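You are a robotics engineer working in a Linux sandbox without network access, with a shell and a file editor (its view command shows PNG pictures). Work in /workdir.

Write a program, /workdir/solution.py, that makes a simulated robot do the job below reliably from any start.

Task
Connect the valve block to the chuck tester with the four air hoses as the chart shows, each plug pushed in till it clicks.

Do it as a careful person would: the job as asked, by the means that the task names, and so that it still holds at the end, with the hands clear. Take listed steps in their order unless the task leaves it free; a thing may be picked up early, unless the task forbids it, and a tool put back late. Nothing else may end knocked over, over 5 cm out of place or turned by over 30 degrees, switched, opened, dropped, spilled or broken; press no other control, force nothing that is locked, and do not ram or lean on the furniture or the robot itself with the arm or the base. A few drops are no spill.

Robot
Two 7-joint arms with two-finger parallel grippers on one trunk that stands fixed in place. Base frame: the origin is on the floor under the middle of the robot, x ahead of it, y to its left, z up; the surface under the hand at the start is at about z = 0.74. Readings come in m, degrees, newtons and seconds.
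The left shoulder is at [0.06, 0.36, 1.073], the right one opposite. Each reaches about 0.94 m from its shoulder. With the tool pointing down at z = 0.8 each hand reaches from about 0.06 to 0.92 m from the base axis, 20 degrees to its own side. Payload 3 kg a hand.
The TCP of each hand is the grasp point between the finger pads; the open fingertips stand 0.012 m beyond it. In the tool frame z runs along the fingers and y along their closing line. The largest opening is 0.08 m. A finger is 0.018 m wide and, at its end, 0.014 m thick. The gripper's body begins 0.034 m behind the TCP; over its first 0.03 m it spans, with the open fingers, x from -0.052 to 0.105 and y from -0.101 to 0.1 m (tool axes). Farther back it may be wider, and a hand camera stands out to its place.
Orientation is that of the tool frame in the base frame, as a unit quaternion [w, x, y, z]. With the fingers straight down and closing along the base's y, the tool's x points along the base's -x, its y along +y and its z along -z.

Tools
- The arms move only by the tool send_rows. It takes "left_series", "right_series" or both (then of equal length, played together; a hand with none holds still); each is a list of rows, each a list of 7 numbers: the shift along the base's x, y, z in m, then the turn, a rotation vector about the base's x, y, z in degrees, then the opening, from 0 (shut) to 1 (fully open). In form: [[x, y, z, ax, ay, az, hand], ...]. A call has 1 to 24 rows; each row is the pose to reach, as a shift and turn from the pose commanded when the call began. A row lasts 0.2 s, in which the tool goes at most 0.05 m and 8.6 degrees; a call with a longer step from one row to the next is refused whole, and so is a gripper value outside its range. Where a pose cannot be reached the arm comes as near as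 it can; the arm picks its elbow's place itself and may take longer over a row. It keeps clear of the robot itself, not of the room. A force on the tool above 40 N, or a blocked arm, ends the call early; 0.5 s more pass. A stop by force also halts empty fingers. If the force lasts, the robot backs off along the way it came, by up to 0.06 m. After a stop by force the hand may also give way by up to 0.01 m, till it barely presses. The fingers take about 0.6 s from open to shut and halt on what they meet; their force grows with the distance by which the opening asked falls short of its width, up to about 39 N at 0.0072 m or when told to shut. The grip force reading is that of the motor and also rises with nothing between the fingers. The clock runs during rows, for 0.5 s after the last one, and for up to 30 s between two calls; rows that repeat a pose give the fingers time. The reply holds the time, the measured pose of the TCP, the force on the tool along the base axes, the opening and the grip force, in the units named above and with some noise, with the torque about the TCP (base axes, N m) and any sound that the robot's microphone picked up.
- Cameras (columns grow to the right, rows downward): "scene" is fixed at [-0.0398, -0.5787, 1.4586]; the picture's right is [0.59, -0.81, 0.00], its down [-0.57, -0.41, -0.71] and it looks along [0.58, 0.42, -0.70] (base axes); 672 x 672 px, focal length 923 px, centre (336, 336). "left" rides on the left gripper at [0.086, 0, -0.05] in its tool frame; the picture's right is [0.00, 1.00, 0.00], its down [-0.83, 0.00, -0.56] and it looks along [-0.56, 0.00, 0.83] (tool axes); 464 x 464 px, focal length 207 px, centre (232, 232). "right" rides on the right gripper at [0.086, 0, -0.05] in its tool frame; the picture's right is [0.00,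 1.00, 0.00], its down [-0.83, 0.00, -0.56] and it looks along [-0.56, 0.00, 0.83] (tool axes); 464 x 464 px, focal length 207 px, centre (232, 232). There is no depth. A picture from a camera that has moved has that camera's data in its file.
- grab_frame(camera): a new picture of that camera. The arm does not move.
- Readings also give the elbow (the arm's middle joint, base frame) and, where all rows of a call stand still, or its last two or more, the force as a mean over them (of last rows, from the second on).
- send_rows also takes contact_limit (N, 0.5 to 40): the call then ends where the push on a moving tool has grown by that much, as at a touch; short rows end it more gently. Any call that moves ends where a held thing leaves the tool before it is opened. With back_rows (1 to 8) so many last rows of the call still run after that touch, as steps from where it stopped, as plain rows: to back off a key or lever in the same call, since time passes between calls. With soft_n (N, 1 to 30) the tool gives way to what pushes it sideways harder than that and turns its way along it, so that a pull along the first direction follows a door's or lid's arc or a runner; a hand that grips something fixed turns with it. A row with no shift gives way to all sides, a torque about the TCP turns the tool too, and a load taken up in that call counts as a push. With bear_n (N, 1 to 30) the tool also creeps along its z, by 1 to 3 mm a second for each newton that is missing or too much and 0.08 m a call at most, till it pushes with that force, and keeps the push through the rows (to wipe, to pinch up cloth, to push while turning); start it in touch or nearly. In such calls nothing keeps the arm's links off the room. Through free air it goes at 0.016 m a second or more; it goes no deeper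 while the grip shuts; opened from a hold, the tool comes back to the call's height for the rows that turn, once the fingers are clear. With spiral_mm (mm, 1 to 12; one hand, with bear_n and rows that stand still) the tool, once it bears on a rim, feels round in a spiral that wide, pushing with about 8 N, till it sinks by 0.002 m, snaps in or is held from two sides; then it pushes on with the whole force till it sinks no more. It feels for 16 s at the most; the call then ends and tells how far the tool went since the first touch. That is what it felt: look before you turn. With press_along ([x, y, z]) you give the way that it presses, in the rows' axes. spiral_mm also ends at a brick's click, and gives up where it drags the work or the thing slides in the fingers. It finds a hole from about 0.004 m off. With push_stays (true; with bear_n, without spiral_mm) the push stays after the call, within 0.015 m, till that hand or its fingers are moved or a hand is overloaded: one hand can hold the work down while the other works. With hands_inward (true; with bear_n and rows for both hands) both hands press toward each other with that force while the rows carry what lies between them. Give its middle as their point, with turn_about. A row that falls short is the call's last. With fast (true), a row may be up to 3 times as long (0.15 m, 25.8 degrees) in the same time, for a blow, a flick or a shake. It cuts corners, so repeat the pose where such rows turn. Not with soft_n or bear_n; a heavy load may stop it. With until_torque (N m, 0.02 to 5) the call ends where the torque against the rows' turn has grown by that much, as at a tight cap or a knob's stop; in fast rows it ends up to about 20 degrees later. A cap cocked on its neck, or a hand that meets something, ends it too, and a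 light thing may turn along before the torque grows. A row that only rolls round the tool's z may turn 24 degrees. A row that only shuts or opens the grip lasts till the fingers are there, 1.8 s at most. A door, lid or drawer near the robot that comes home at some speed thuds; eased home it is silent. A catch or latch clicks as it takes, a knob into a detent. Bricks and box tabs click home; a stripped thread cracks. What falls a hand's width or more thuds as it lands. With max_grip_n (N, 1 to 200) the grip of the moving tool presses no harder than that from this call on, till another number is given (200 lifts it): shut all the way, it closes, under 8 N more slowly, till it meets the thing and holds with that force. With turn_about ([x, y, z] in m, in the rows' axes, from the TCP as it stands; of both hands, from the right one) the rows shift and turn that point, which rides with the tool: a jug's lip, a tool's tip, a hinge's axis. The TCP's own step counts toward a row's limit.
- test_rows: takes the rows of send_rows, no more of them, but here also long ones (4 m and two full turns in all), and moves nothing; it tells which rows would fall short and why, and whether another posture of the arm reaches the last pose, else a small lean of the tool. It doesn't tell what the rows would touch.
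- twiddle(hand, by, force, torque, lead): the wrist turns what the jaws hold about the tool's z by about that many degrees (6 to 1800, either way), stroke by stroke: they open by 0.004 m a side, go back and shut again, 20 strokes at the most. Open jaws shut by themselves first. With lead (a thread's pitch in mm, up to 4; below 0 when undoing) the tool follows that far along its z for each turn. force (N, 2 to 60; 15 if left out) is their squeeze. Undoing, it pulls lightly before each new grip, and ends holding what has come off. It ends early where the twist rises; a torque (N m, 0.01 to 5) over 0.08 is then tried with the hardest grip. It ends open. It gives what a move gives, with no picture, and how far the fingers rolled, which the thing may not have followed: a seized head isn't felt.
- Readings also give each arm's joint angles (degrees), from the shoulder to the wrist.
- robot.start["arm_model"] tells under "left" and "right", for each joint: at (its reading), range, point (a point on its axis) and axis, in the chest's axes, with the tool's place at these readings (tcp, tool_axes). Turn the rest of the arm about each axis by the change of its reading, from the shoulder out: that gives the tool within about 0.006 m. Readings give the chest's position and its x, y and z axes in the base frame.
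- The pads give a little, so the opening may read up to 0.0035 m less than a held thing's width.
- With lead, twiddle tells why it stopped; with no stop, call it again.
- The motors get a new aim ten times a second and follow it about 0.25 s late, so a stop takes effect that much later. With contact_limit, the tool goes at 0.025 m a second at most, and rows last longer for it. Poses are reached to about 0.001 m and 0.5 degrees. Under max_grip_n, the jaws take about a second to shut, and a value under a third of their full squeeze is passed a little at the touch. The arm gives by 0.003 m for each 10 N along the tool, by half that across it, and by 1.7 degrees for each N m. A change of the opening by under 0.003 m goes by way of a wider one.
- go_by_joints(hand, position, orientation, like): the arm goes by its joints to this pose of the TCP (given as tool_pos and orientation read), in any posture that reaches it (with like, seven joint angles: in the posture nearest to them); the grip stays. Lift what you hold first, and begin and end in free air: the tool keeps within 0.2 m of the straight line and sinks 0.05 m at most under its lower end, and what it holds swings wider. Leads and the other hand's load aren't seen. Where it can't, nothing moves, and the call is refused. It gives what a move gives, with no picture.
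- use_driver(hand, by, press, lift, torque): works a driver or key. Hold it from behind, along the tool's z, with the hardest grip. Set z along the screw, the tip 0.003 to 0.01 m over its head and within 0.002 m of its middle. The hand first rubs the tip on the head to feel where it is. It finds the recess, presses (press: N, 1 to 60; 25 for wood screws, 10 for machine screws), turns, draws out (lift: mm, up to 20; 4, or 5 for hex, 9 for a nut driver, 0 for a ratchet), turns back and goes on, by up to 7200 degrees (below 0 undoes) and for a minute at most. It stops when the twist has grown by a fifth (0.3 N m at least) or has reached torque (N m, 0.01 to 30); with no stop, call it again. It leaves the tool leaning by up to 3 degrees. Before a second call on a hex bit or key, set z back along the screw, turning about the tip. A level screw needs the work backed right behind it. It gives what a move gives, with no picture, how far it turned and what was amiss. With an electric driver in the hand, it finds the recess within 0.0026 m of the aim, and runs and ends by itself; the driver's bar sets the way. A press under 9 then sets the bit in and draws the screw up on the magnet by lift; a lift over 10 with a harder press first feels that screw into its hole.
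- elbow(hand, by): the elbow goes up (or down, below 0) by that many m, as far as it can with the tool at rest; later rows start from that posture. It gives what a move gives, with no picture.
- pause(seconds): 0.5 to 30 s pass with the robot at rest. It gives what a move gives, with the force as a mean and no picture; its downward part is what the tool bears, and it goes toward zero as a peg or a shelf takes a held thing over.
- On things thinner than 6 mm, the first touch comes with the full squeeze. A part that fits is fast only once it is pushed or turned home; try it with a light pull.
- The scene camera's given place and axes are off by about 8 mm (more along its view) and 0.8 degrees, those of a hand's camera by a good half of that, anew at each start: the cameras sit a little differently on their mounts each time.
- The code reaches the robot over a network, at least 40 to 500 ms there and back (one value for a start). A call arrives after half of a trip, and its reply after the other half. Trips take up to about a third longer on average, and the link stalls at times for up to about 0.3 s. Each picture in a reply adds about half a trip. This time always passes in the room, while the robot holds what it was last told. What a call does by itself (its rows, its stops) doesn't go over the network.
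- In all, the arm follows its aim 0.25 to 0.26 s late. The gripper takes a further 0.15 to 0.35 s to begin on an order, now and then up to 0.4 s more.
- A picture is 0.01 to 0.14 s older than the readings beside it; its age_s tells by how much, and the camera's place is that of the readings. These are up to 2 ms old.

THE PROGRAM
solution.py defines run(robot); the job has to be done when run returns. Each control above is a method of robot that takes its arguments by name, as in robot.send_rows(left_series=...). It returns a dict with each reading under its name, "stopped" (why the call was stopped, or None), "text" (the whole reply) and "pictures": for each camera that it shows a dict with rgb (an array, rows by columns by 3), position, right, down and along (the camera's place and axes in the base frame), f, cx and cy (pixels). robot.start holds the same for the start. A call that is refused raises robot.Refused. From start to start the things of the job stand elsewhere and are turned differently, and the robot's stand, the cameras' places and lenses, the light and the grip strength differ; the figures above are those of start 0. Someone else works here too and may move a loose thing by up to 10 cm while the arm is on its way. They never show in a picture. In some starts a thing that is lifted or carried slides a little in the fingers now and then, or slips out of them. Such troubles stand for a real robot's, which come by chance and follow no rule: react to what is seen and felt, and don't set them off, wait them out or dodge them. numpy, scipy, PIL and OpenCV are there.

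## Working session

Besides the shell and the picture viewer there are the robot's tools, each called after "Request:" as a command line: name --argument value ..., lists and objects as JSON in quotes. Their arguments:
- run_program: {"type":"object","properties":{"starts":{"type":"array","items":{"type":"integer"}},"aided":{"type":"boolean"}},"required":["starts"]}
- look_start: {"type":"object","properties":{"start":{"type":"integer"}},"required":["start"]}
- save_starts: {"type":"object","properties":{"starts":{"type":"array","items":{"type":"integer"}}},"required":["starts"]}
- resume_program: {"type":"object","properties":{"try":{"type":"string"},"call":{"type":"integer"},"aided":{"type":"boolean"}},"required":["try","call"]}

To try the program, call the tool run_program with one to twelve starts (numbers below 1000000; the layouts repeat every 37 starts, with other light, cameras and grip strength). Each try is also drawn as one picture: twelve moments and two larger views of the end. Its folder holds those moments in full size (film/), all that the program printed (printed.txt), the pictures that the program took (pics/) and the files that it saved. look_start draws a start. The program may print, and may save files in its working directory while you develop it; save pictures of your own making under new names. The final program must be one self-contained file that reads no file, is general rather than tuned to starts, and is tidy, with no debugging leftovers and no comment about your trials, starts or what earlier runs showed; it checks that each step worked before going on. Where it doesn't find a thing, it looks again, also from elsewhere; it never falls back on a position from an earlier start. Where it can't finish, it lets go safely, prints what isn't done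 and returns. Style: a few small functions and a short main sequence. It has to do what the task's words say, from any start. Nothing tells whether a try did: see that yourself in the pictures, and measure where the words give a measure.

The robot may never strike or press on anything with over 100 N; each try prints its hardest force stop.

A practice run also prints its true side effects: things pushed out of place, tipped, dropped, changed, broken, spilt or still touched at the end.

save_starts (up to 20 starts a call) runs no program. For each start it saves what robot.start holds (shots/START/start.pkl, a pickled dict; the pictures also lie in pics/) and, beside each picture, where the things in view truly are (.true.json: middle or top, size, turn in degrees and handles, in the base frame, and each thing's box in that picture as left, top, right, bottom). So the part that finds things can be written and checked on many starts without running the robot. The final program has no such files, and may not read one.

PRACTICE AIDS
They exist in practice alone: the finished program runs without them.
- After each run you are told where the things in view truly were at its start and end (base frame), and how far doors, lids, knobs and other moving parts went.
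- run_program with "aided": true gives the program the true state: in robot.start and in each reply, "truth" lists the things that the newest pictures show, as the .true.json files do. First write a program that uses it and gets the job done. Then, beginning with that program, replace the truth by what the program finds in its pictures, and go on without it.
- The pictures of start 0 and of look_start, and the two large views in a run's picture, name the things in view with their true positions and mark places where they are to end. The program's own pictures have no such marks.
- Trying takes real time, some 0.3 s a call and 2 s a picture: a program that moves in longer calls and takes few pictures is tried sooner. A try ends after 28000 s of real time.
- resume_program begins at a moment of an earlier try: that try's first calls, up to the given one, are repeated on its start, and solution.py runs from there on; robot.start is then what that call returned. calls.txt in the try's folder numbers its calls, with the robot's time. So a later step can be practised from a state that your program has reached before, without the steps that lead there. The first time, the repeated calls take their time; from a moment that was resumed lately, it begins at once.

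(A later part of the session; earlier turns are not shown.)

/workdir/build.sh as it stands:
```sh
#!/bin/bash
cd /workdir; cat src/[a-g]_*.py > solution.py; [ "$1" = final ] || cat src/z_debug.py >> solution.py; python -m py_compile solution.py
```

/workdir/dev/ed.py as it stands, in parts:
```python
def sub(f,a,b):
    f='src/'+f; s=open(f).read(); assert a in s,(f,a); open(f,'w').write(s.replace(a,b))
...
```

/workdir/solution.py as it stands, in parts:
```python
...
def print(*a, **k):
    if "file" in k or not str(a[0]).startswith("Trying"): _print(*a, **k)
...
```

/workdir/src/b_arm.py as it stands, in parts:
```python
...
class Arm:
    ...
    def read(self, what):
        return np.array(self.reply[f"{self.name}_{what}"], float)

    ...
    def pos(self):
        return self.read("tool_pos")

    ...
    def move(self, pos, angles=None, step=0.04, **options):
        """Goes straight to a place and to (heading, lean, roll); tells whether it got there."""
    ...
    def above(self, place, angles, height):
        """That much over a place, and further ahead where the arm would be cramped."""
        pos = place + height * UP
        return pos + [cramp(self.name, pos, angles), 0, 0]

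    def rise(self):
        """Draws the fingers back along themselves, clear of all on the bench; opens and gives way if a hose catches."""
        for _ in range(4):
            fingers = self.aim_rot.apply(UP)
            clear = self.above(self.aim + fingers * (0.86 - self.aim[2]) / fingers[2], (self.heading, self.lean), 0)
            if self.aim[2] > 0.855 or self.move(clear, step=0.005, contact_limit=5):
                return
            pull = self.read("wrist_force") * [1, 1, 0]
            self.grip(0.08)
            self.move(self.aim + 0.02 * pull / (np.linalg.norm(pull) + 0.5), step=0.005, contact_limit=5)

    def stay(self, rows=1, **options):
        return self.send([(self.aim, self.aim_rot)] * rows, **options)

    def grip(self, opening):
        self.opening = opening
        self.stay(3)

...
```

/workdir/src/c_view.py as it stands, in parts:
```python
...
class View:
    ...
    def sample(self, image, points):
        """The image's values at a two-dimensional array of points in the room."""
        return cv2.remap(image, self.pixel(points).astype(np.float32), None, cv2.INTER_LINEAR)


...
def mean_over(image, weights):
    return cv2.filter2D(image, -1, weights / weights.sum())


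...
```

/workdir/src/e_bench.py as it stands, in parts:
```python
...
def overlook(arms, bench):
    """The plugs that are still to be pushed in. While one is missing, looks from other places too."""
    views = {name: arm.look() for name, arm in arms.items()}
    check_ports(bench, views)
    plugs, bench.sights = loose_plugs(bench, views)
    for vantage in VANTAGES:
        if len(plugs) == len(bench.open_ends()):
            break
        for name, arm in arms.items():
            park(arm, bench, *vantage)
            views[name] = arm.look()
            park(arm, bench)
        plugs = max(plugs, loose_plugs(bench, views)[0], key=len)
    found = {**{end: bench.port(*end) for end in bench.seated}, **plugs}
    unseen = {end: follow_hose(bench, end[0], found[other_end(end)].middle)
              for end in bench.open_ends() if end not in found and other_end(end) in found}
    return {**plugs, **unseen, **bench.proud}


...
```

```bash
cd /workdir && cat src/z_debug.py src/t_hook.py && cat dev/sec.sh && dev/sec.sh 029_start14 85 135
```

```text
# ================================================================ DEBUG (not in the final file)
import pickle as _pk, traceback as _tb
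_LOG, _F = [], open("log.txt", "w")
def _say(*a): print(*a, file=_F, flush=True)
def _r(x, k=1000): return np.round(np.asarray(x, float) * k, 1).tolist()
_N = [0, 0]; _AIM = [np.zeros(3)]
_send = Arm.send
def _send2(self, poses, **o):
    _AIM[0] = poses[-1][0]; return _send(self, poses, **o)
Arm.send = _send2
class _Robot:
    def __init__(self, robot): self._robot, self.start, self.Refused = robot, robot.start, robot.Refused
    def __getattr__(self, name):
        def call(**kw):
            try: r = getattr(self._robot, name)(**kw); _N[0] += 1
            except self.Refused as e: _say("REFUSED", name, e); _S.append("REF"); raise
            if name == "grab_frame": return r
            h = "left" if "left_series" in kw or kw.get("hand") == "left" else "right"
            opt = {k: v for k, v in kw.items() if "series" not in k}
            if name != "test_rows":
                _say(f"   #{_N[0]} t{r.get('clock')} {name[:4]} {h[0]} n{len(kw.get(h + '_series', []))} pos{_r(r[h + '_tool_pos'])} e{_r(r[h + '_tool_pos'] - _AIM[0])} F{r[h + '_wrist_force']} w{r[h + '_width']} j{np.round(r[h + '_joint angles']).astype(int).tolist()}", opt or "", r.get("heard") or "", (r["stopped"] or "")[:70])
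            if name == "go_by_joints": _S.append("J")
            if kw.get("bear_n") and "snap" not in str(r.get("heard")): _S.append(f"({kw['bear_n']}:{(r[h + '_tool_pos'][0] - _AIM[0][0]) * 1000:.0f},{(r[h + '_tool_pos'][2] - _AIM[0][2]) * 1000:.0f})")
            if "passed its limit" in (r["stopped"] or ""): _S.append(f"F@{_N[0]}")
            return r
        return call
_snap = Arm.snap
_TAG = ["start"]
def _snap2(self):
    p = _snap(self); _N[1] += 1
    _LOG.append(dict(tag=_TAG[-1], n=_N[0], arm=self.name, pic={k: (cv2.imencode(".png", np.asarray(v))[1] if k == "rgb" else v) for k, v in p.items()}, mount=self.mount, pos=self.pos, rot=self.rot.as_quat(), width=self.read("width"), info=dict(_INFO)))
    return p
Arm.snap = _snap2
_INFO = {}
def _wrap(name):
    f = globals()[name]
    def g(*a, **k):
        arm = next((x for x in a if isinstance(x, Arm)), None); plug = next((x for x in a if isinstance(x, Plug)), None)
        bench = next((x for x in a if isinstance(x, Bench)), None)
        if bench and bench.station: _INFO.update(station=(bench.station.middle, bench.station.heading), seated=list(bench.seated), blocks={n: (b.middle, b.heading) for n, b in bench.blocks.items()})
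        if plug: _INFO.update(colour=plug.colour)
        if name == "check_hold": pass
        if name not in ("plan_landing", "check_hold", "port_gap", "effort"): _say(f"{name} @{_N[0]}", arm.name if arm else "", f"{plug.colour} {_r(bench.station.local(plug.middle)[:2])} h{plug.heading} s{plug.score:.2f}" if plug and bench else "")
        _TAG.append(name)
        if name == "rake": _S.append(f"~{plug.colour[0]}{arm.name[0].upper()}")
        if name == "draw_out": _S.append(f"^{plug.colour[0]}{arm.name[0].upper()}")
        if name == "reconnect": _S.append(f"RE{plug.colour[0]}{arm.name[0].upper()}")
        if name == "pick_up": _S.append(f"{plug.colour[0]}{arm.name[0].upper()}")
        try:
            r = f(*a, **k)
        except Trouble as t:
            _say(f"!! {name}: {t}"); _S.append(f"!{name}@{_N[0]}") if not _S or not _S[-1].endswith(f"@{_N[0]}") else 0; raise
        finally: _TAG.pop()
        if name == "pick_up": _say("   held", _r(r)); _INFO.update(held=r)
        if name == "plan_landing" and _TAG[-1] == "pick_up":
            d = r[1] @ towards(plug.heading) * 1000; _say("   landing", round(r[0], 2), round(d))
            if abs(d) > 1: _S[-1] += f"{d:+.0f}"
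        if name == "port_gap" and (r is None or abs(r) > 0.0025): _say("   gap", a[1], None if r is None else _r(r))
        if name == "effort": _say("   effort", a[2], round(r, 2))
        if name == "overlook": _say("   ", " ".join(f"{c[0]}{n[0].upper()}{np.round(bench.station.local(p.middle)[:2] * 1000).astype(int).tolist()}h{p.heading % 360}s{p.score:.2f}" for (c, n), p in r.items()))
        return r
    globals()[name] = g
_S = []
for _n in ("draw_out", "reconnect", "effort", "port_gap", "rake", "pick_up", "carry", "push_in", "lay_aside", "connect", "overlook", "measure_block", "check_hold", "plan_landing"):
    if _n in globals(): _wrap(_n)
_run = run
_print = print
def print(*a, **k):
    if "file" in k or not str(a[0]).startswith("Trying"): _print(*a, **k)
def run(robot):
    try: _run(_Robot(robot))
    except Exception: _say(_tb.format_exc()); print(_tb.format_exc()[-400:])
    finally:
        _pk.dump(_LOG, open("log.pkl", "wb")); print(" ".join(_S)); _say("SUMMARY", " ".join(_S))


# ---- test of unhooking
_plug_all = plug_all
def plug_all(arms, bench):
    arm = arms["right"]
    for end in (("green", "left"), ("green", "right")):
        plugs = overlook(arms, bench); connect(arms[end[1]], bench, plugs[end]); park(arms[end[1]], bench)
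    port = bench.port("green", "right")
    for turn, dx, dy in ((-40, -0.01, -0.025), (30, -0.01, 0.025), (-65, -0.02, -0.02), (0, -0.03, -0.03)):
        overlook(arms, bench)
        if ("green", "right") not in bench.seated: break
        place = port.at(-0.072, 0, -0.025); angles = (port.heading, 20, 0)
        arm.opening = 0.04
        arm.go(place + 0.1 * UP, angles); arm.go(place + 0.05 * UP); arm.move(place, step=0.004, contact_limit=8)
        arm.grip(0.017); _say("HOOK", turn)
        arm.move(arm.aim + [dx, dy, 0.01], (port.heading + turn, 20, 0), step=0.003, contact_limit=4)
        let_go(arm); park(arm, bench)
    overlook(arms, bench)
#!/bin/bash
# sec.sh run from to  : log lines of calls from..to
awk -v a=$2 -v b=$3 '{ if (match($0,/^ +#[0-9]+/)) n=substr($1,2)+0; if (n>=a && n<=b) print }' runs/$1/log.txt | sed "s/ j\[[^]]*\]//; s/ send//; s/'//g; s/, /,/g" | cut -c1-${4:-190}
   #86 t148.3 r n13 pos[519.3,-285.2,929.8] e[0.4,-0.8,-0.1] F[0.3,-0.9,-0.4] w0.0402   
   #87 t151.4 r n13 pos[547.1,-198.0,860.1] e[-0.7,1.5,0.0] F[-0.1,-0.4,0.1] w0.0402   
   #88 t152.4 r n2 pos[546.5,-199.2,808.1] e[-1.3,0.3,-2.0] F[0.1,-0.6,0.4] w0.0402   
   #89 t155.6 r n13 pos[548.3,-200.0,760.3] e[0.5,-0.5,0.2] F[-1.0,-0.6,1.1] w0.0402 {contact_limit: 8}  
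   #90 t157.2 r n3 pos[548.3,-200.1,760.4] e[0.5,-0.6,0.3] F[0.3,0.5,0.7] w0.0171   
HOOK -40
   #91 t160.8 r n10 pos[537.5,-223.3,768.7] e[-0.3,1.2,-1.4] F[-2.3,1.4,-1.6] w0.0168 {contact_limit: 4}  stopped in row 10 (right hand): the force on the tool changed by as mu
   #92 t162.2 r n3 pos[537.8,-223.5,769.1] e[0.3,-0.2,0.4] F[-1.3,0.9,-1.3] w0.0237   
   #93 t166.8 r n20 pos[513.1,-203.4,861.4] e[0.9,-1.4,1.4] F[0.0,-0.2,0.6] w0.0237 {contact_limit: 5}  
   #94 t171.6 r n21 pos[491.5,-369.6,999.9] e[1.5,-0.3,0.2] F[0.8,0.4,-1.0] w0.0237   
overlook @94  
    rL[-146,157]h97s0.94 rR[-74,-320]h278s0.94 bL[-267,171]h95s0.95 bR[-222,-309]h274s0.95 yL[-149,284]h101s0.94 yR[-46,-187]h282s0.90
   #97 t176.8 r n13 pos[518.9,-284.6,931.1] e[0.0,-0.2,1.2] F[0.2,0.2,-0.9] w0.0392   
   #98 t180.0 r n13 pos[548.6,-199.8,859.3] e[0.8,-0.3,-0.8] F[0.3,-0.3,-0.7] w0.0392   
   #99 t181.0 r n2 pos[549.2,-199.3,810.9] e[1.4,0.2,0.8] F[0.4,0.7,-0.4] w0.0392   
   #100 t184.3 r n13 pos[548.6,-199.2,760.8] e[0.8,0.3,0.7] F[0.6,0.4,0.2] w0.0392 {contact_limit: 8}  
   #101 t185.8 r n3 pos[548.6,-199.3,760.8] e[0.8,0.2,0.7] F[0.0,0.8,-0.6] w0.0167   
HOOK 30
   #102 t188.4 r n10 pos[539.2,-175.5,771.0] e[1.4,-1.0,0.9] F[-1.2,-2.1,-1.2] w0.0172 {contact_limit: 4}  
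   #103 t190.2 r n3 pos[539.2,-175.7,771.1] e[1.4,-1.2,1.0] F[-1.3,-1.2,-0.7] w0.0239   
   #104 t194.8 r n20 pos[510.5,-191.1,860.1] e[1.0,-0.2,0.1] F[0.1,-0.3,-1.8] w0.0239 {contact_limit: 5}  
   #105 t198.6 r n16 pos[501.1,-283.3,933.1] e[1.7,-0.3,1.0] F[-0.4,0.2,-0.2] w0.0239   
   #106 t202.2 r n15 pos[490.9,-370.8,1000.6] e[0.9,-1.5,0.9] F[-0.7,0.2,0.0] w0.0239   
overlook @106  
    rL[-146,157]h97s0.95 rR[-74,-320]h278s0.94 bL[-267,171]h95s0.95 bR[-222,-309]h275s0.96 yL[-149,284]h101s0.94 yR[-46,-187]h283s0.91
   #109 t207.1 r n13 pos[519.9,-285.1,930.8] e[1.0,-0.7,0.9] F[0.4,-1.6,0.0] w0.0396   
   #110 t210.3 r n13 pos[548.6,-200.3,860.5] e[0.8,-0.8,0.4] F[-0.5,0.5,0.1] w0.0396   
   #111 t211.3 r n2 pos[549.1,-201.5,810.1] e[1.3,-2.0,0.0] F[-0.2,0.4,-0.1] w0.0396   
   #112 t214.5 r n13 pos[548.7,-200.0,760.8] e[0.9,-0.5,0.7] F[-0.5,-0.3,0.4] w0.0396 {contact_limit: 8}  
   #113 t216.1 r n3 pos[548.8,-200.0,760.9] e[1.0,-0.5,0.8] F[-0.3,-0.1,-0.2] w0.0167   
HOOK -65
   #114 t219.2 r n11 pos[528.8,-216.9,770.7] e[1.0,2.6,0.6] F[-0.2,3.3,-0.2] w0.0172 {contact_limit: 4}  stopped in row 11 (right hand): the force on the tool changed by as mu
   #115 t220.5 r n3 pos[528.4,-217.7,770.4] e[-0.4,-0.8,-0.3] F[-1.9,2.0,0.1] w0.0244   
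   #116 t224.9 r n19 pos[513.0,-189.4,859.7] e[-0.5,-1.0,-0.3] F[-0.1,0.2,0.4] w0.0238 {contact_limit: 5}  
   #117 t228.9 r n17 pos[489.8,-370.5,1001.0] e[-0.2,-1.2,1.3] F[0.4,0.7,-0.1] w0.0238   
overlook @117  
    rL[-146,157]h97s0.95 rR[-74,-321]h278s0.94 bL[-266,171]h94s0.95 bR[-222,-309]h275s0.97 yL[-149,284]h101s0.94 yR[-46,-187]h282s0.90
   #120 t233.2 r n13 pos[518.3,-285.0,929.2] e[-0.6,-0.6,-0.7] F[0.7,0.7,0.9] w0.0397   
   #121 t236.4 r n13 pos[546.9,-199.9,860.5] e[-0.9,-0.4,0.4] F[0.9,-0.5,-0.5] w0.0397   
   #122 t237.4 r n2 pos[547.0,-199.1,809.8] e[-0.8,0.4,-0.3] F[0.4,-0.4,0.7] w0.0397   
   #123 t240.6 r n13 pos[547.8,-201.0,760.8] e[-0.0,-1.5,0.7] F[0.0,-0.1,0.4] w0.0397 {contact_limit: 8}  
   #124 t242.1 r n3 pos[547.8,-201.0,761.1] e[-0.0,-1.5,1.0] F[0.2,0.2,-0.2] w0.0167   
HOOK 0
   #125 t245.7 r n15 pos[517.3,-230.5,769.4] e[-0.5,-1.0,-0.7] F[-1.0,-0.4,0.3] w0.0167 {contact_limit: 4}  
   #126 t247.3 r n3 pos[517.3,-230.4,769.6] e[-0.5,-0.9,-0.5] F[-0.9,0.8,-1.0] w0.0236   
   #127 t251.9 r n20 pos[485.1,-230.7,858.7] e[0.0,-1.1,-1.3] F[1.3,0.7,-2.5] w0.0236 {contact_limit: 5}  
   #128 t255.9 r n13 pos[489.6,-274.8,901.2] e[2.1,24.6,-28.6] F[3.2,6.8,-6.5] w0.0293   stopped in row 13 (right hand): the force on the tool passed its limit
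   #129 t257.6 r n4 pos[492.1,-278.5,903.6] e[2.1,90.8,-96.1] F[2.7,7.0,-9.6] w0.0306   stopped in row 3 (right hand): the force on the tool passed its limit 
   #130 t258.8 go_b r n0 pos[494.9,-283.6,903.8] e[4.9,85.7,-95.9] F[3.4,12.9,-13.5] w0.0475 {hand: right,position: [0.4899648503698604,-0.36930207332712606,0.9996871569465612],like: [-5.0,-
   #131 t259.9 r n14 pos[495.0,-278.8,901.5] e[5.0,90.5,-98.2] F[6.9,13.8,-15.2] w0.0253   stopped in row 3 (right hand): the force on the tool passed its limit 
   #132 t261.0 go_b r n0 pos[496.6,-278.8,902.3] e[6.6,90.5,-97.4] F[7.2,17.2,-17.6] w0.0285 {hand: right,position: [0.4899648503698604,-0.36930207332712606,1.039687156946561],like: [-5.0,-1
   #133 t262.0 r n12 pos[495.6,-276.2,901.7] e[5.6,93.1,-98.0] F[7.6,15.3,-16.3] w0.0253   stopped in row 3 (right hand): the force on the tool passed its limit 
   #134 t263.2 go_b r n0 pos[496.5,-277.5,899.6] e[6.5,91.8,-100.1] F[5.3,15.3,-13.7] w0.0458 {hand: right,position: [0.4899648503698604,-0.36930207332712606,0.9596871569465611],like: [-5.0,
   #135 t264.2 r n11 pos[495.9,-274.1,899.0] e[5.9,95.2,-100.7] F[6.6,15.1,-15.1] w0.0248   stopped in row 3 (right hand): the force on the tool passed its limit 
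```

```bash
cd /workdir && cat dev/ed.py && python - <<'EOF'
exec(open('dev/ed.py').read())
s=open('src/b_arm.py').read()
a=s.index('    def rise(self):'); b=s.index('    def stay(self')
new='''    def rise(self):
        """Draws the fingers gently back and then up. Where a hose hangs on one, opens and steps aside till it is off."""
        for _ in range(5):
            fingers, across = self.aim_rot.apply([[0, 0, 1], [0, 1, 0]])
            clear = self.aim + fingers * max(0.86 - self.aim[2], 0) / fingers[2]
            stages = [self.above(pos, (self.heading, self.lean), 0) for pos in (clear, np.r_[clear[:2], 0.97])
                      if pos[2] > self.aim[2] + 0.005]
            if all(self.move(pos, step=0.005, contact_limit=5) for pos in stages) or not self.reply["stopped"]:
                return
            aside = across * np.sign(self.read("wrist_force") @ across)
            self.grip(0.08)
            self.move(self.aim + 0.03 * aside, step=0.005, contact_limit=5)

'''
open('src/b_arm.py','w').write(s[:a]+new+s[b:])
s=open('src/t_hook.py').read()
s=s.replace('((-40, -0.01, -0.025), (30, -0.01, 0.025), (-65, -0.02, -0.02), (0, -0.03, -0.03))','((0, -0.03, -0.03), (0, -0.03, -0.04), (10, -0.04, -0.045), (-15, -0.05, -0.04), (0, -0.04, 0.06))')
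open('src/t_hook.py','w').write(s)
EOF
cat src/[a-g]_*.py src/z_debug.py src/t_hook.py > solution.py && python -m py_compile solution.py
```

```text
def sub(f,a,b):
    f='src/'+f; s=open(f).read(); assert a in s,(f,a); open(f,'w').write(s.replace(a,b))
def between(f,a,b,new):
    f='src/'+f; s=open(f).read(); i=s.index(a); j=s.index(b,i) if b else len(s); open(f,'w').write(s[:i]+new+s[j:])
```

Request:
run_program --starts '[14]'

```text
start 14: the program ran to its end; ended at 301 s after 160 calls; force stops 7, the hardest at 60 N; side effects: none; picture: runs/030_start14/film.png
truly, at the start (base frame, m): red air hose middle [0.51, -0.19, 0.744]; red hose plug middle [0.473, 0.053, 0.748], turned -158.0 degrees; red hose plug middle [0.547, -0.433, 0.748], turned -155.0 degrees; blue air hose middle [0.376, -0.178, 0.744]; blue hose plug middle [0.353, 0.066, 0.748], turned -161.0 degrees; blue hose plug middle [0.399, -0.423, 0.748], turned -165.0 degrees; yellow air hose middle [0.523, -0.061, 0.744]; yellow hose plug middle [0.47, 0.179, 0.748], turned -149.0 degrees; yellow hose plug middle [0.575, -0.301, 0.748], turned -149.0 degrees; green air hose middle [0.404, -0.054, 0.744]; green hose plug middle [0.393, 0.192, 0.748], turned -166.0 degrees; green hose plug middle [0.414, -0.299, 0.748], turned -165.0 degrees; brass height sleeve middle [0.54, -0.61, 0.794], turned -90.0 degrees; hose chart middle [0.868, -0.092, 0.873], turned -89.0 degrees; round anvil middle [0.42, -0.61, 0.757], turned -90.0 degrees; anvil holder middle [0.42, -0.61, 0.747], turned -90.0 degrees
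truly, at the end (base frame, m): red air hose middle [0.51, -0.19, 0.744]; red hose plug middle [0.473, 0.053, 0.748], turned -165.0 degrees; red hose plug middle [0.547, -0.433, 0.748], turned -159.0 degrees; blue air hose middle [0.374, -0.179, 0.744]; blue hose plug middle [0.353, 0.066, 0.748], turned -173.0 degrees; blue hose plug middle [0.397, -0.423, 0.748], turned -172.0 degrees; yellow air hose middle [0.523, -0.08, 0.744]; yellow hose plug middle [0.475, 0.161, 0.748], turned -159.0 degrees; yellow hose plug middle [0.562, -0.322, 0.748], turned 177.0 degrees; green air hose middle [0.452, -0.159, 0.765]; green hose plug middle [0.608, -0.06, 0.785], turned -88.0 degrees; green hose plug middle [0.532, -0.253, 0.758], turned -139.0 degrees; brass height sleeve middle [0.54, -0.61, 0.794], turned -90.0 degrees; round anvil middle [0.42, -0.61, 0.757], turned -90.0 degrees; anvil holder middle [0.42, -0.61, 0.747], turned -90.0 degrees
Not plugged in: red in 1, red in BOOST, blue in 2, blue in OPEN, yellow in 3, yellow in BLOW, green in SEAT.
gL gR+20 J F@149 F@150 J F@151 F@152 J F@153 F@154 J F@155
```

```bash
cd /workdir && dev/sec.sh 030_start14 88 160 150 | grep -v "^    rL"
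```

```text
   #88 t167.4 go_b r n0 pos[489.9,-369.5,1000.0] e[-0.2,-0.1,0.4] F[0.7,-0.2,-0.2] w0.0243 {hand: right,position: [0.49007670467264514,-0.369374359800
   #89 t168.1 r n1 pos[490.0,-369.4,998.9] e[-0.1,-0.0,-0.7] F[-0.1,-0.5,0.4] w0.0243   
overlook @89  
   #92 t173.7 r n13 pos[519.4,-283.9,929.0] e[0.4,0.6,-0.8] F[0.5,-0.2,-0.2] w0.0403   
   #93 t176.9 r n13 pos[548.4,-199.3,860.0] e[0.5,0.4,-0.0] F[0.8,-0.7,0.3] w0.0403   
   #94 t177.9 r n2 pos[547.8,-199.6,809.9] e[-0.1,0.1,-0.1] F[0.4,-0.2,-0.1] w0.0403   
   #95 t181.4 r n13 pos[548.3,-199.0,760.3] e[0.4,0.7,0.3] F[0.0,-0.3,1.3] w0.0403 {contact_limit: 8}  stopped in row 13 (right hand): the force on th
   #96 t183.0 r n3 pos[548.1,-198.0,760.3] e[-0.2,1.0,0.0] F[-0.2,1.8,2.5] w0.0173   
HOOK 0
   #97 t186.6 r n15 pos[518.9,-228.5,769.4] e[0.6,0.5,-0.9] F[0.9,0.9,-0.8] w0.0171 {contact_limit: 4}  
   #98 t188.2 r n3 pos[517.9,-229.1,769.3] e[-0.4,-0.1,-1.0] F[-0.8,0.3,0.6] w0.0243   
   #99 t192.8 r n20 pos[486.0,-229.4,858.7] e[0.3,-0.4,-1.3] F[1.5,0.1,-2.1] w0.0243 {contact_limit: 5}  
   #100 t194.9 r n22 pos[486.8,-229.1,884.9] e[1.1,-0.1,-85.1] F[2.8,0.4,-4.9] w0.0244 {contact_limit: 5}  stopped in row 7 (right hand): the force on
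   #101 t197.1 r n3 pos[486.9,-228.8,884.5] e[0.1,0.3,-0.4] F[1.2,-1.0,-2.7] w0.0796   
   #102 t198.9 r n6 pos[486.0,-201.0,885.5] e[-0.8,-1.9,0.6] F[2.6,-2.2,-4.2] w0.0791 {contact_limit: 5}  
   #103 t200.3 r n18 pos[486.7,-201.1,893.7] e[-0.1,-2.0,-76.3] F[1.5,0.1,-3.7] w0.0794 {contact_limit: 5}  stopped in row 4 (right hand): the force o
   #104 t201.5 r n3 pos[486.4,-200.1,893.7] e[-0.3,1.0,0.0] F[2.5,-1.1,-4.1] w0.0794   
   #105 t203.3 r n6 pos[486.7,-170.3,893.2] e[-0.3,0.8,-0.4] F[2.8,-2.3,-4.3] w0.0791 {contact_limit: 5}  
   #106 t207.1 r n16 pos[485.7,-169.5,971.4] e[-1.3,1.6,1.4] F[0.0,-0.2,-1.1] w0.0794 {contact_limit: 5}  
   #107 t210.3 r n13 pos[488.1,-269.4,985.5] e[-0.4,0.8,0.7] F[0.0,-0.4,-0.2] w0.0794   
   #108 t213.5 r n13 pos[489.1,-368.4,1000.5] e[-1.0,1.0,0.9] F[0.0,0.9,-0.8] w0.0794   
overlook @108  
   #111 t218.8 r n13 pos[518.1,-282.9,930.7] e[-0.9,1.6,0.9] F[0.3,1.0,0.6] w0.0396   
   #112 t222.1 r n13 pos[546.7,-198.6,861.3] e[-1.2,1.1,1.3] F[0.2,0.4,0.9] w0.0396   
   #113 t223.1 r n2 pos[546.1,-196.7,811.7] e[-1.8,3.0,1.7] F[-0.8,-0.4,0.7] w0.0396   
   #114 t226.2 r n13 pos[547.3,-197.8,760.9] e[-0.6,1.9,0.9] F[0.2,0.0,-0.6] w0.0396 {contact_limit: 8}  
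   #115 t228.0 r n3 pos[547.4,-197.9,761.0] e[-0.5,1.8,1.0] F[-0.9,-0.2,0.0] w0.0167   
HOOK 0
   #116 t232.0 r n17 pos[516.9,-237.9,771.8] e[-1.0,1.8,1.8] F[0.6,1.2,0.7] w0.0168 {contact_limit: 4}  
   #117 t233.5 r n3 pos[516.9,-237.7,771.8] e[-1.0,2.0,1.8] F[0.5,0.6,0.4] w0.0237   
   #118 t238.1 r n20 pos[484.0,-238.5,860.4] e[-1.1,1.2,0.4] F[1.0,0.4,-2.4] w0.0236 {contact_limit: 5}  
   #119 t240.0 r n22 pos[484.5,-238.0,883.2] e[-0.6,1.7,-86.8] F[1.3,1.4,-2.7] w0.0236 {contact_limit: 5}  stopped in row 7 (right hand): the force on
   #120 t242.2 r n3 pos[483.8,-237.4,883.6] e[-0.7,0.6,0.4] F[1.3,-0.4,-2.4] w0.08   
   #121 t244.2 r n6 pos[483.9,-208.2,882.0] e[-0.6,-0.2,-1.2] F[1.7,-1.3,-4.4] w0.0796 {contact_limit: 5}  
   #122 t245.6 r n18 pos[484.8,-208.0,889.3] e[0.3,0.0,-80.7] F[3.0,-2.4,-4.2] w0.0795 {contact_limit: 5}  stopped in row 4 (right hand): the force on
   #123 t246.7 r n3 pos[484.3,-207.9,889.2] e[-0.5,0.1,-0.1] F[3.6,-1.8,-5.4] w0.0795   
   #124 t248.7 r n7 pos[485.2,-238.4,891.2] e[0.2,-0.4,1.9] F[2.6,0.9,-3.4] w0.08 {contact_limit: 5}  
   #125 t250.0 r n17 pos[485.9,-240.4,896.6] e[0.9,-2.4,-73.4] F[3.0,-0.2,-5.6] w0.08 {contact_limit: 5}  stopped in row 4 (right hand): the force on 
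   #126 t251.2 r n3 pos[485.8,-239.4,896.9] e[-0.1,1.0,0.3] F[3.4,0.3,-6.5] w0.08   
   #127 t253.2 r n7 pos[485.6,-268.9,897.6] e[-0.2,1.5,0.8] F[5.9,2.0,-9.9] w0.08 {contact_limit: 5}  
   #128 t254.6 r n15 pos[486.3,-270.1,907.7] e[0.5,0.3,-62.3] F[6.8,2.8,-10.1] w0.08 {contact_limit: 5}  stopped in row 4 (right hand): the force on t
   #129 t255.8 r n3 pos[485.8,-269.2,907.4] e[-0.5,0.9,-0.3] F[7.1,1.9,-11.0] w0.08   
   #130 t257.6 r n6 pos[485.3,-239.4,906.7] e[-1.0,0.7,-0.6] F[5.3,0.1,-8.0] w0.08 {contact_limit: 5}  
   #131 t258.8 r n13 pos[485.3,-240.7,910.6] e[-1.0,-0.6,-59.4] F[5.9,-0.1,-9.7] w0.08 {contact_limit: 5}  stopped in row 3 (right hand): the force on
   #132 t260.0 r n3 pos[484.8,-239.3,910.6] e[-0.5,1.4,0.0] F[5.5,-0.1,-9.4] w0.08   
   #133 t262.0 r n7 pos[484.8,-210.4,910.3] e[-0.6,0.3,0.4] F[5.4,-2.4,-9.9] w0.0796 {contact_limit: 5}  
   #134 t263.3 r n13 pos[484.9,-210.9,912.9] e[-0.5,-0.2,-57.1] F[4.7,-1.2,-7.3] w0.0801 {contact_limit: 5}  stopped in row 4 (right hand): the force 
   #135 t264.5 r n3 pos[485.0,-210.0,913.3] e[0.1,0.9,0.4] F[4.4,-2.7,-8.3] w0.0796   
   #136 t266.5 r n7 pos[484.8,-238.1,915.2] e[0.0,2.8,1.8] F[3.8,-0.5,-7.1] w0.08 {contact_limit: 5}  
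   #137 t267.6 r n12 pos[485.8,-239.8,917.2] e[1.0,1.1,-52.8] F[4.5,-0.2,-7.7] w0.08 {contact_limit: 5}  stopped in row 3 (right hand): the force on t
   #138 t268.8 r n3 pos[485.4,-239.9,917.5] e[-0.4,-0.1,0.3] F[4.6,0.3,-9.4] w0.08   
   #139 t270.8 r n7 pos[485.2,-267.8,917.0] e[-0.3,2.0,-0.8] F[7.1,4.1,-12.5] w0.08 {contact_limit: 5}  
   #140 t271.9 r n11 pos[485.3,-268.7,917.2] e[-0.2,1.1,-52.8] F[5.7,3.3,-11.2] w0.08 {contact_limit: 5}  stopped in row 3 (right hand): the force on 
   #141 t273.1 r n3 pos[485.4,-268.7,917.3] e[0.1,0.0,0.1] F[6.6,4.0,-11.2] w0.08   
   #142 t275.2 r n7 pos[484.5,-239.0,917.2] e[-1.0,-0.3,0.5] F[4.9,1.1,-9.3] w0.08 {contact_limit: 5}  
   #143 t276.3 r n11 pos[484.7,-240.0,918.4] e[-0.8,-1.3,-51.6] F[5.2,0.7,-8.9] w0.08 {contact_limit: 5}  stopped in row 3 (right hand): the force on 
   #144 t277.5 r n3 pos[484.4,-239.2,918.7] e[-0.3,0.8,0.3] F[5.6,0.7,-10.4] w0.08   
   #145 t279.5 r n7 pos[486.3,-210.9,917.8] e[1.4,-0.9,0.2] F[7.5,-2.2,-10.7] w0.0794 {contact_limit: 5}  
   #146 t280.7 r n11 pos[486.0,-212.3,920.4] e[1.1,-2.3,-49.6] F[3.1,-0.7,-6.3] w0.0798 {contact_limit: 5}  stopped in row 3 (right hand): the force o
   #147 t281.9 r n3 pos[486.0,-212.4,920.3] e[0.0,-0.1,-0.1] F[3.6,-0.7,-6.7] w0.0798   
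   #148 t284.0 r n7 pos[485.9,-240.7,921.2] e[-0.1,1.6,0.2] F[2.8,1.3,-6.2] w0.08 {contact_limit: 5}  
   #149 t287.6 r n13 pos[486.8,-274.3,928.9] e[-1.3,31.5,-31.4] F[1.8,5.9,-9.1] w0.08   stopped in row 11 (right hand): the force on the tool passed i
   #150 t289.2 r n3 pos[488.4,-283.9,927.2] e[-1.7,85.5,-72.4] F[2.3,7.3,-8.6] w0.08   stopped in row 3 (right hand): the force on the tool passed its
   #151 t290.6 go_b r n0 pos[489.1,-287.3,922.9] e[-1.0,82.1,-76.7] F[3.5,14.6,-15.1] w0.08 {hand: right,position: [0.49007670467264514,-0.36937435980
   #152 t291.7 r n16 pos[487.8,-284.8,921.5] e[-2.3,84.6,-78.1] F[2.7,14.4,-13.2] w0.08   stopped in row 3 (right hand): the force on the tool passed 
   #153 t292.9 go_b r n0 pos[489.8,-283.5,921.8] e[-0.3,85.9,-77.8] F[3.6,16.1,-13.4] w0.08 {hand: right,position: [0.49007670467264514,-0.36937435980
   #154 t294.0 r n14 pos[487.8,-279.5,921.6] e[-2.3,89.9,-78.0] F[3.0,12.9,-10.9] w0.08   stopped in row 3 (right hand): the force on the tool passed 
   #155 t295.2 go_b r n0 pos[488.0,-277.8,918.9] e[-2.1,91.6,-80.7] F[2.5,14.3,-9.7] w0.08 {hand: right,position: [0.49007670467264514,-0.369374359800
   #156 t298.1 r n12 pos[490.0,-376.1,1002.5] e[-0.1,-6.7,2.9] F[0.8,-0.8,0.0] w0.08  pop,thud 
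overlook @156  
   gap green None
overlook @158  
   gap green None
SUMMARY gL gR+20 J F@149 F@150 J F@151 F@152 J F@153 F@154 J F@155
```

View /workdir/runs/030_start14/film.png

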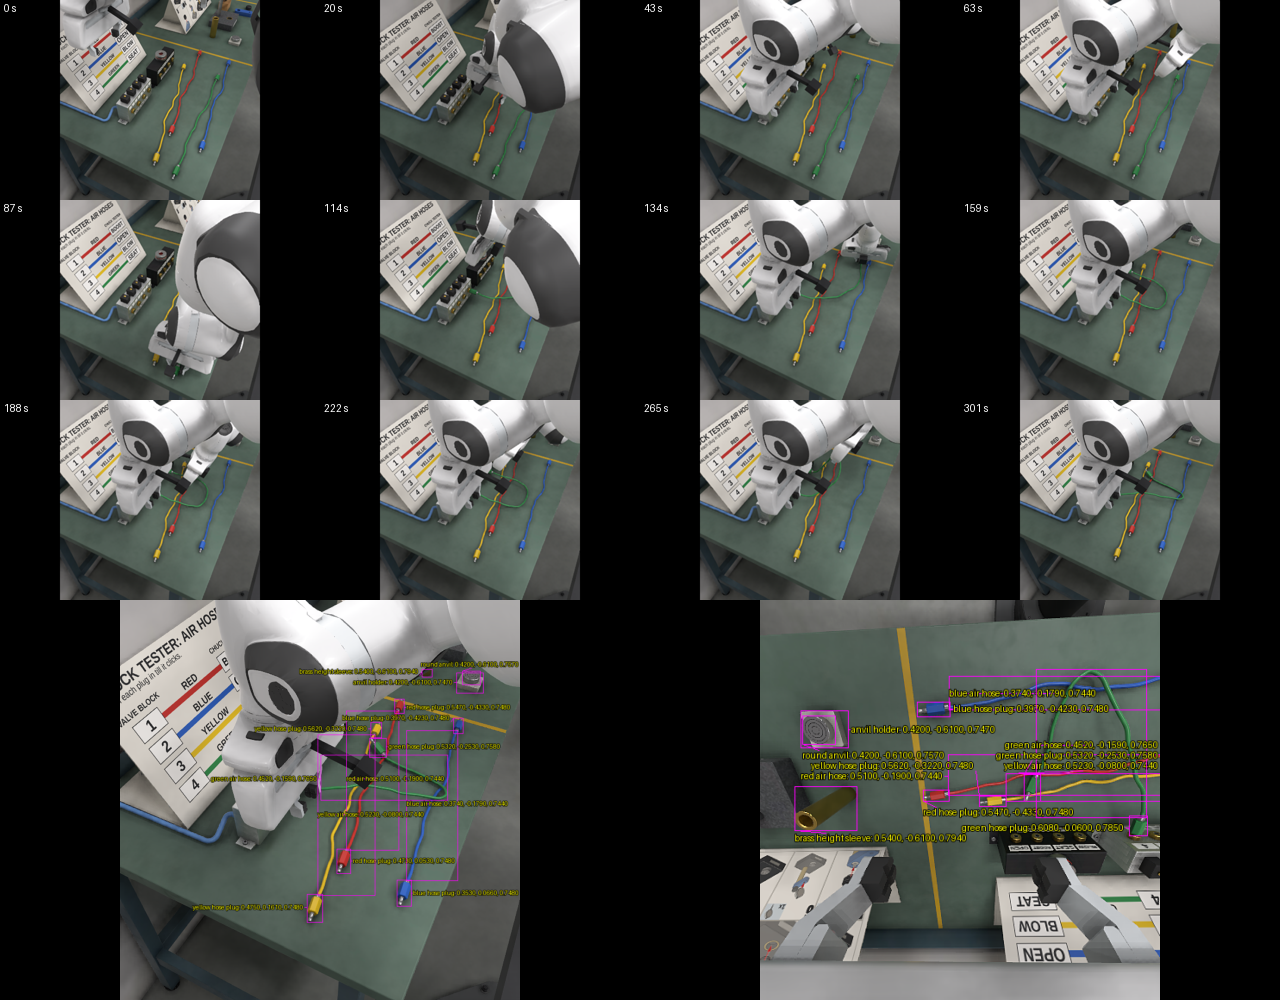

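```bash
cd /workdir && python - <<'EOF'
exec(open('dev/ed.py').read())
sub('b_arm.py','''            aside = across * np.sign(self.read("wrist_force") @ across)
            self.grip(0.08)
            self.move(self.aim + 0.03 * aside, step=0.005, contact_limit=5)
''','''            self.grip(0.08)
            caught_side = np.sign(self.read("moment") @ np.cross(across, self.read("wrist_force")))
            self.move(self.aim + 0.045 * caught_side * across, step=0.005, contact_limit=5)
''')
sub('z_debug.py','''F{r[h + '_wrist_force']} w''','''F{r[h + '_wrist_force']} M{r[h + '_moment']} w''')
EOF
cat src/[a-g]_*.py src/z_debug.py src/t_hook.py > solution.py && python -m py_compile solution.py
```

```text
(no output)
```

Request:
run_program --starts '[14]'

```text
start 14: the program ran to its end; ended at 388 s after 178 calls; force stops 0; side effects: none; picture: runs/031_start14/film.png
truly, at the start (base frame, m): red air hose middle [0.51, -0.19, 0.744]; red hose plug middle [0.473, 0.053, 0.748], turned -158.0 degrees; red hose plug middle [0.547, -0.433, 0.748], turned -155.0 degrees; blue air hose middle [0.376, -0.178, 0.744]; blue hose plug middle [0.353, 0.066, 0.748], turned -161.0 degrees; blue hose plug middle [0.399, -0.423, 0.748], turned -165.0 degrees; yellow air hose middle [0.523, -0.061, 0.744]; yellow hose plug middle [0.47, 0.179, 0.748], turned -149.0 degrees; yellow hose plug middle [0.575, -0.301, 0.748], turned -149.0 degrees; green air hose middle [0.404, -0.054, 0.744]; green hose plug middle [0.393, 0.192, 0.748], turned -166.0 degrees; green hose plug middle [0.414, -0.299, 0.748], turned -165.0 degrees; brass height sleeve middle [0.54, -0.61, 0.794], turned -90.0 degrees; hose chart middle [0.868, -0.092, 0.873], turned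 -89.0 degrees; round anvil middle [0.42, -0.61, 0.757], turned -90.0 degrees; anvil holder middle [0.42, -0.61, 0.747], turned -90.0 degrees
truly, at the end (base frame, m): red air hose middle [0.51, -0.19, 0.744]; red hose plug middle [0.473, 0.053, 0.748], turned -161.0 degrees; red hose plug middle [0.547, -0.433, 0.748], turned -158.0 degrees; blue air hose middle [0.374, -0.179, 0.744]; blue hose plug middle [0.353, 0.066, 0.748], turned -176.0 degrees; blue hose plug middle [0.397, -0.423, 0.748], turned -179.0 degrees; yellow air hose middle [0.522, -0.082, 0.744]; yellow hose plug middle [0.476, 0.159, 0.748], turned -169.0 degrees; yellow hose plug middle [0.578, -0.321, 0.748], turned -169.0 degrees; green air hose middle [0.486, -0.146, 0.764]; green hose plug middle [0.61, -0.06, 0.785], turned 23.0 degrees; green hose plug middle [0.609, -0.2, 0.785], turned -95.0 degrees; brass height sleeve middle [0.54, -0.61, 0.794], turned -90.0 degrees; round anvil middle [0.42, -0.61, 0.757], turned -90.0 degrees; anvil holder middle [0.42, -0.61, 0.747], turned -90.0 degrees
Not plugged in: red in 1, red in BOOST, blue in 2, blue in OPEN, yellow in 3, yellow in BLOW.
gL gR+15 J J
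```

```bash
cd /workdir && dev/sec.sh 031_start14 96 178 160 | grep -v "^    rL" | grep -E "HOOK|contact_limit: 5" | sed 's/e\[[^]]*\]//; s/{contact_limit: 5}//' | cut -c1-130
```

```text
HOOK 0
   #99 t188.5 r n20 pos[486.1,-230.1,858.4]  F[0.8,0.4,-2.9] M[-0.09,0.05,0.0] w0.0243   
   #100 t190.6 r n22 pos[486.4,-229.0,884.7]  F[3.9,0.6,-4.9] M[-0.06,0.08,-0.05] w0.0243   stopped in row 7 (right hand): th
   #102 t195.3 r n10 pos[486.7,-185.8,884.3]  F[3.3,-3.0,-5.9] M[-0.22,0.12,-0.21] w0.0794   
   #103 t199.5 r n18 pos[486.0,-184.3,971.3]  F[-0.3,-0.2,0.2] M[0.0,-0.01,-0.03] w0.0799   
HOOK 0
   #115 t229.7 r n20 pos[484.0,-240.1,860.7]  F[1.5,1.1,-1.0] M[-0.08,0.06,-0.03] w0.024   
   #116 t231.6 r n22 pos[484.5,-240.6,882.7]  F[1.2,1.2,-3.6] M[-0.06,0.07,-0.06] w0.024   stopped in row 7 (right hand): th
   #118 t236.4 r n10 pos[484.3,-195.9,882.0]  F[3.9,-1.8,-4.6] M[-0.17,0.09,-0.18] w0.0789   
   #119 t237.7 r n18 pos[484.6,-195.7,889.4]  F[2.0,-1.8,-3.2] M[-0.15,0.08,-0.1] w0.0793   stopped in row 4 (right hand): th
   #121 t241.5 r n10 pos[483.4,-149.8,890.2]  F[-0.3,0.2,-0.6] M[-0.01,-0.04,0.03] w0.0794   
   #122 t245.5 r n17 pos[483.7,-150.1,970.2]  F[-0.1,-0.6,-0.7] M[0.0,0.0,-0.01] w0.0794   
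HOOK 10
   #134 t278.7 r n20 pos[476.9,-249.2,857.3]  F[1.5,0.6,-2.5] M[-0.07,0.04,-0.05] w0.0237   stopped in row 20 (right hand): the
   #136 t282.8 r n9 pos[468.1,-204.2,859.0]  F[1.1,0.7,0.2] M[0.02,0.0,-0.02] w0.0794   
   #137 t288.0 r n23 pos[467.6,-205.4,971.5]  F[0.6,-0.4,-0.4] M[0.01,-0.01,0.01] w0.0794   
HOOK -15
   #151 t323.3 r n20 pos[465.8,-232.4,858.8]  F[0.8,0.7,-2.2] M[-0.04,0.0,-0.01] w0.0237   
   #152 t325.1 r n22 pos[467.3,-231.3,881.8]  F[1.2,1.5,-2.2] M[-0.08,0.07,-0.06] w0.0238   stopped in row 7 (right hand): th
   #154 t329.5 r n10 pos[477.4,-188.2,881.8]  F[0.6,-0.9,-1.4] M[-0.07,0.02,-0.03] w0.0799   
   #155 t331.2 r n18 pos[477.9,-188.9,896.6]  F[1.2,-1.1,-2.6] M[-0.07,0.05,-0.06] w0.0799   stopped in row 5 (right hand): 
   #157 t335.0 r n10 pos[488.8,-145.4,895.7]  F[1.1,-2.3,-4.4] M[-0.1,0.08,-0.15] w0.0795   
   #158 t338.6 r n15 pos[489.2,-144.0,970.8]  F[0.2,0.3,-0.4] M[0.01,-0.02,0.01] w0.08   
HOOK 0
   #170 t370.7 r n20 pos[474.7,-139.0,860.5]  F[-0.9,0.0,-0.5] M[0.04,0.02,0.0] w0.0244   
   #171 t373.7 r n22 pos[476.4,-139.9,910.5]  F[2.0,-1.8,-3.7] M[0.05,0.04,0.04] w0.0247   stopped in row 12 (right hand): th
   #173 t378.1 r n10 pos[475.1,-182.7,911.4]  F[0.8,0.7,0.1] M[0.04,0.0,-0.03] w0.0796   
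   #174 t381.0 r n12 pos[474.4,-183.5,970.6]  F[-0.4,0.4,0.0] M[0.0,0.0,0.05] w0.0796   
```

```bash
cd /workdir && ./build.sh final && awk 'length>120 {print FILENAME": "FNR": "length": "$0}' src/[a-g]_*.py; python -m pyflakes solution.py 2>&1 | head; python - <<'EOF'
import re,ast
s=open('/workdir/solution.py').read()
t=ast.parse(s)
names=set()
for n in ast.walk(t):
    if isinstance(n,(ast.FunctionDef,ast.ClassDef)): names.add(n.name)
for n in t.body:
    if isinstance(n,ast.Assign):
        for x in ast.walk(n.targets[0]):
            if isinstance(x,ast.Name): names.add(x.id)
    if isinstance(n,(ast.Import,ast.ImportFrom)):
        for a in n.names: names.add(a.asname or a.name)
print([n for n in names if len(re.findall(r'\b'+n+r'\b',s))<2])
print(len(s.splitlines()), sorted([(n.end_lineno-n.lineno+1,n.name) for n in ast.walk(t) if isinstance(n,ast.FunctionDef)])[-12:])
EOF
```

```text
src/b_arm.py: 94: 121:         """Draws the fingers gently back and then up. Where a hose hangs on one, opens and steps aside till it is off."""
src/c_view.py: 72: 121:         spots = np.max([cv2.filter2D(view.sample(mask, points), -1, collar) for view, mask in zip(views, masks)], axis=0)
src/f_work.py: 51: 125:             choices.append((taken + 8 * taken ** 2 + 2 * crossed + 2 * ahead + (40 if way > 0 else 130) * ahead ** 2, shift))
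src/f_work.py: 278: 121:     swept = cv2.dilate(cv2.fillConvexPoly(np.zeros(own.shape), cv2.convexHull(cv2.findNonZero(own)), 1), np.ones((9, 9)))
python3.13: No module named pyflakes
[]
909 [(15, 'plug_all'), (15, 'spot_station'), (16, 'fly'), (16, 'measure_block'), (17, 'overlook'), (17, 'survey'), (19, 'plan_rake'), (20, 'plan_stretch'), (23, 'spot_rings'), (24, 'fit_block'), (24, 'pick_up'), (25, 'push_in')]
```

```bash
cd /workdir && python - <<'EOF'
exec(open('dev/ed.py').read())
sub('b_arm.py','''Draws the fingers gently back and then up. Where a hose hangs on one, opens and steps aside till it is off.''','''Draws the fingers gently back, then up. Where a hose hangs on one, opens and steps out from under it.''')
sub('c_view.py','''        spots = np.max([cv2.filter2D(view.sample(mask, points), -1, collar) for view, mask in zip(views, masks)], axis=0)
        scores = np.exp(mean_over(np.log(np.maximum(spots, 0.005)), comb))
''','''        spots = [cv2.filter2D(view.sample(mask, points), -1, collar) for view, mask in zip(views, masks)]
        scores = np.exp(mean_over(np.log(np.max(spots, axis=0, initial=0.005)), comb))
''')
sub('f_work.py','''            choices.append((taken + 8 * taken ** 2 + 2 * crossed + 2 * ahead + (40 if way > 0 else 130) * ahead ** 2, shift))
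''','''            sliding = 2 * ahead + (40 if way > 0 else 130) * ahead ** 2
            choices.append((taken + 8 * taken ** 2 + 2 * crossed + sliding, shift))
''')
sub('f_work.py','''    swept = cv2.dilate(cv2.fillConvexPoly(np.zeros(own.shape), cv2.convexHull(cv2.findNonZero(own)), 1), np.ones((9, 9)))
''','''    hull = cv2.fillConvexPoly(np.zeros(own.shape), cv2.convexHull(cv2.findNonZero(own)), 1)
    swept = cv2.dilate(hull, np.ones((9, 9)))
''')
sub('e_bench.py','''"""The plugs that are still to be pushed in. While one is missing, looks from other places too."""''','''"""The plugs still to be pushed in. For a missing one, looks from other places, then follows its hose."""''')
EOF
./build.sh final && awk 'length>120' solution.py; ./build.sh
```

```text
(no output)
```

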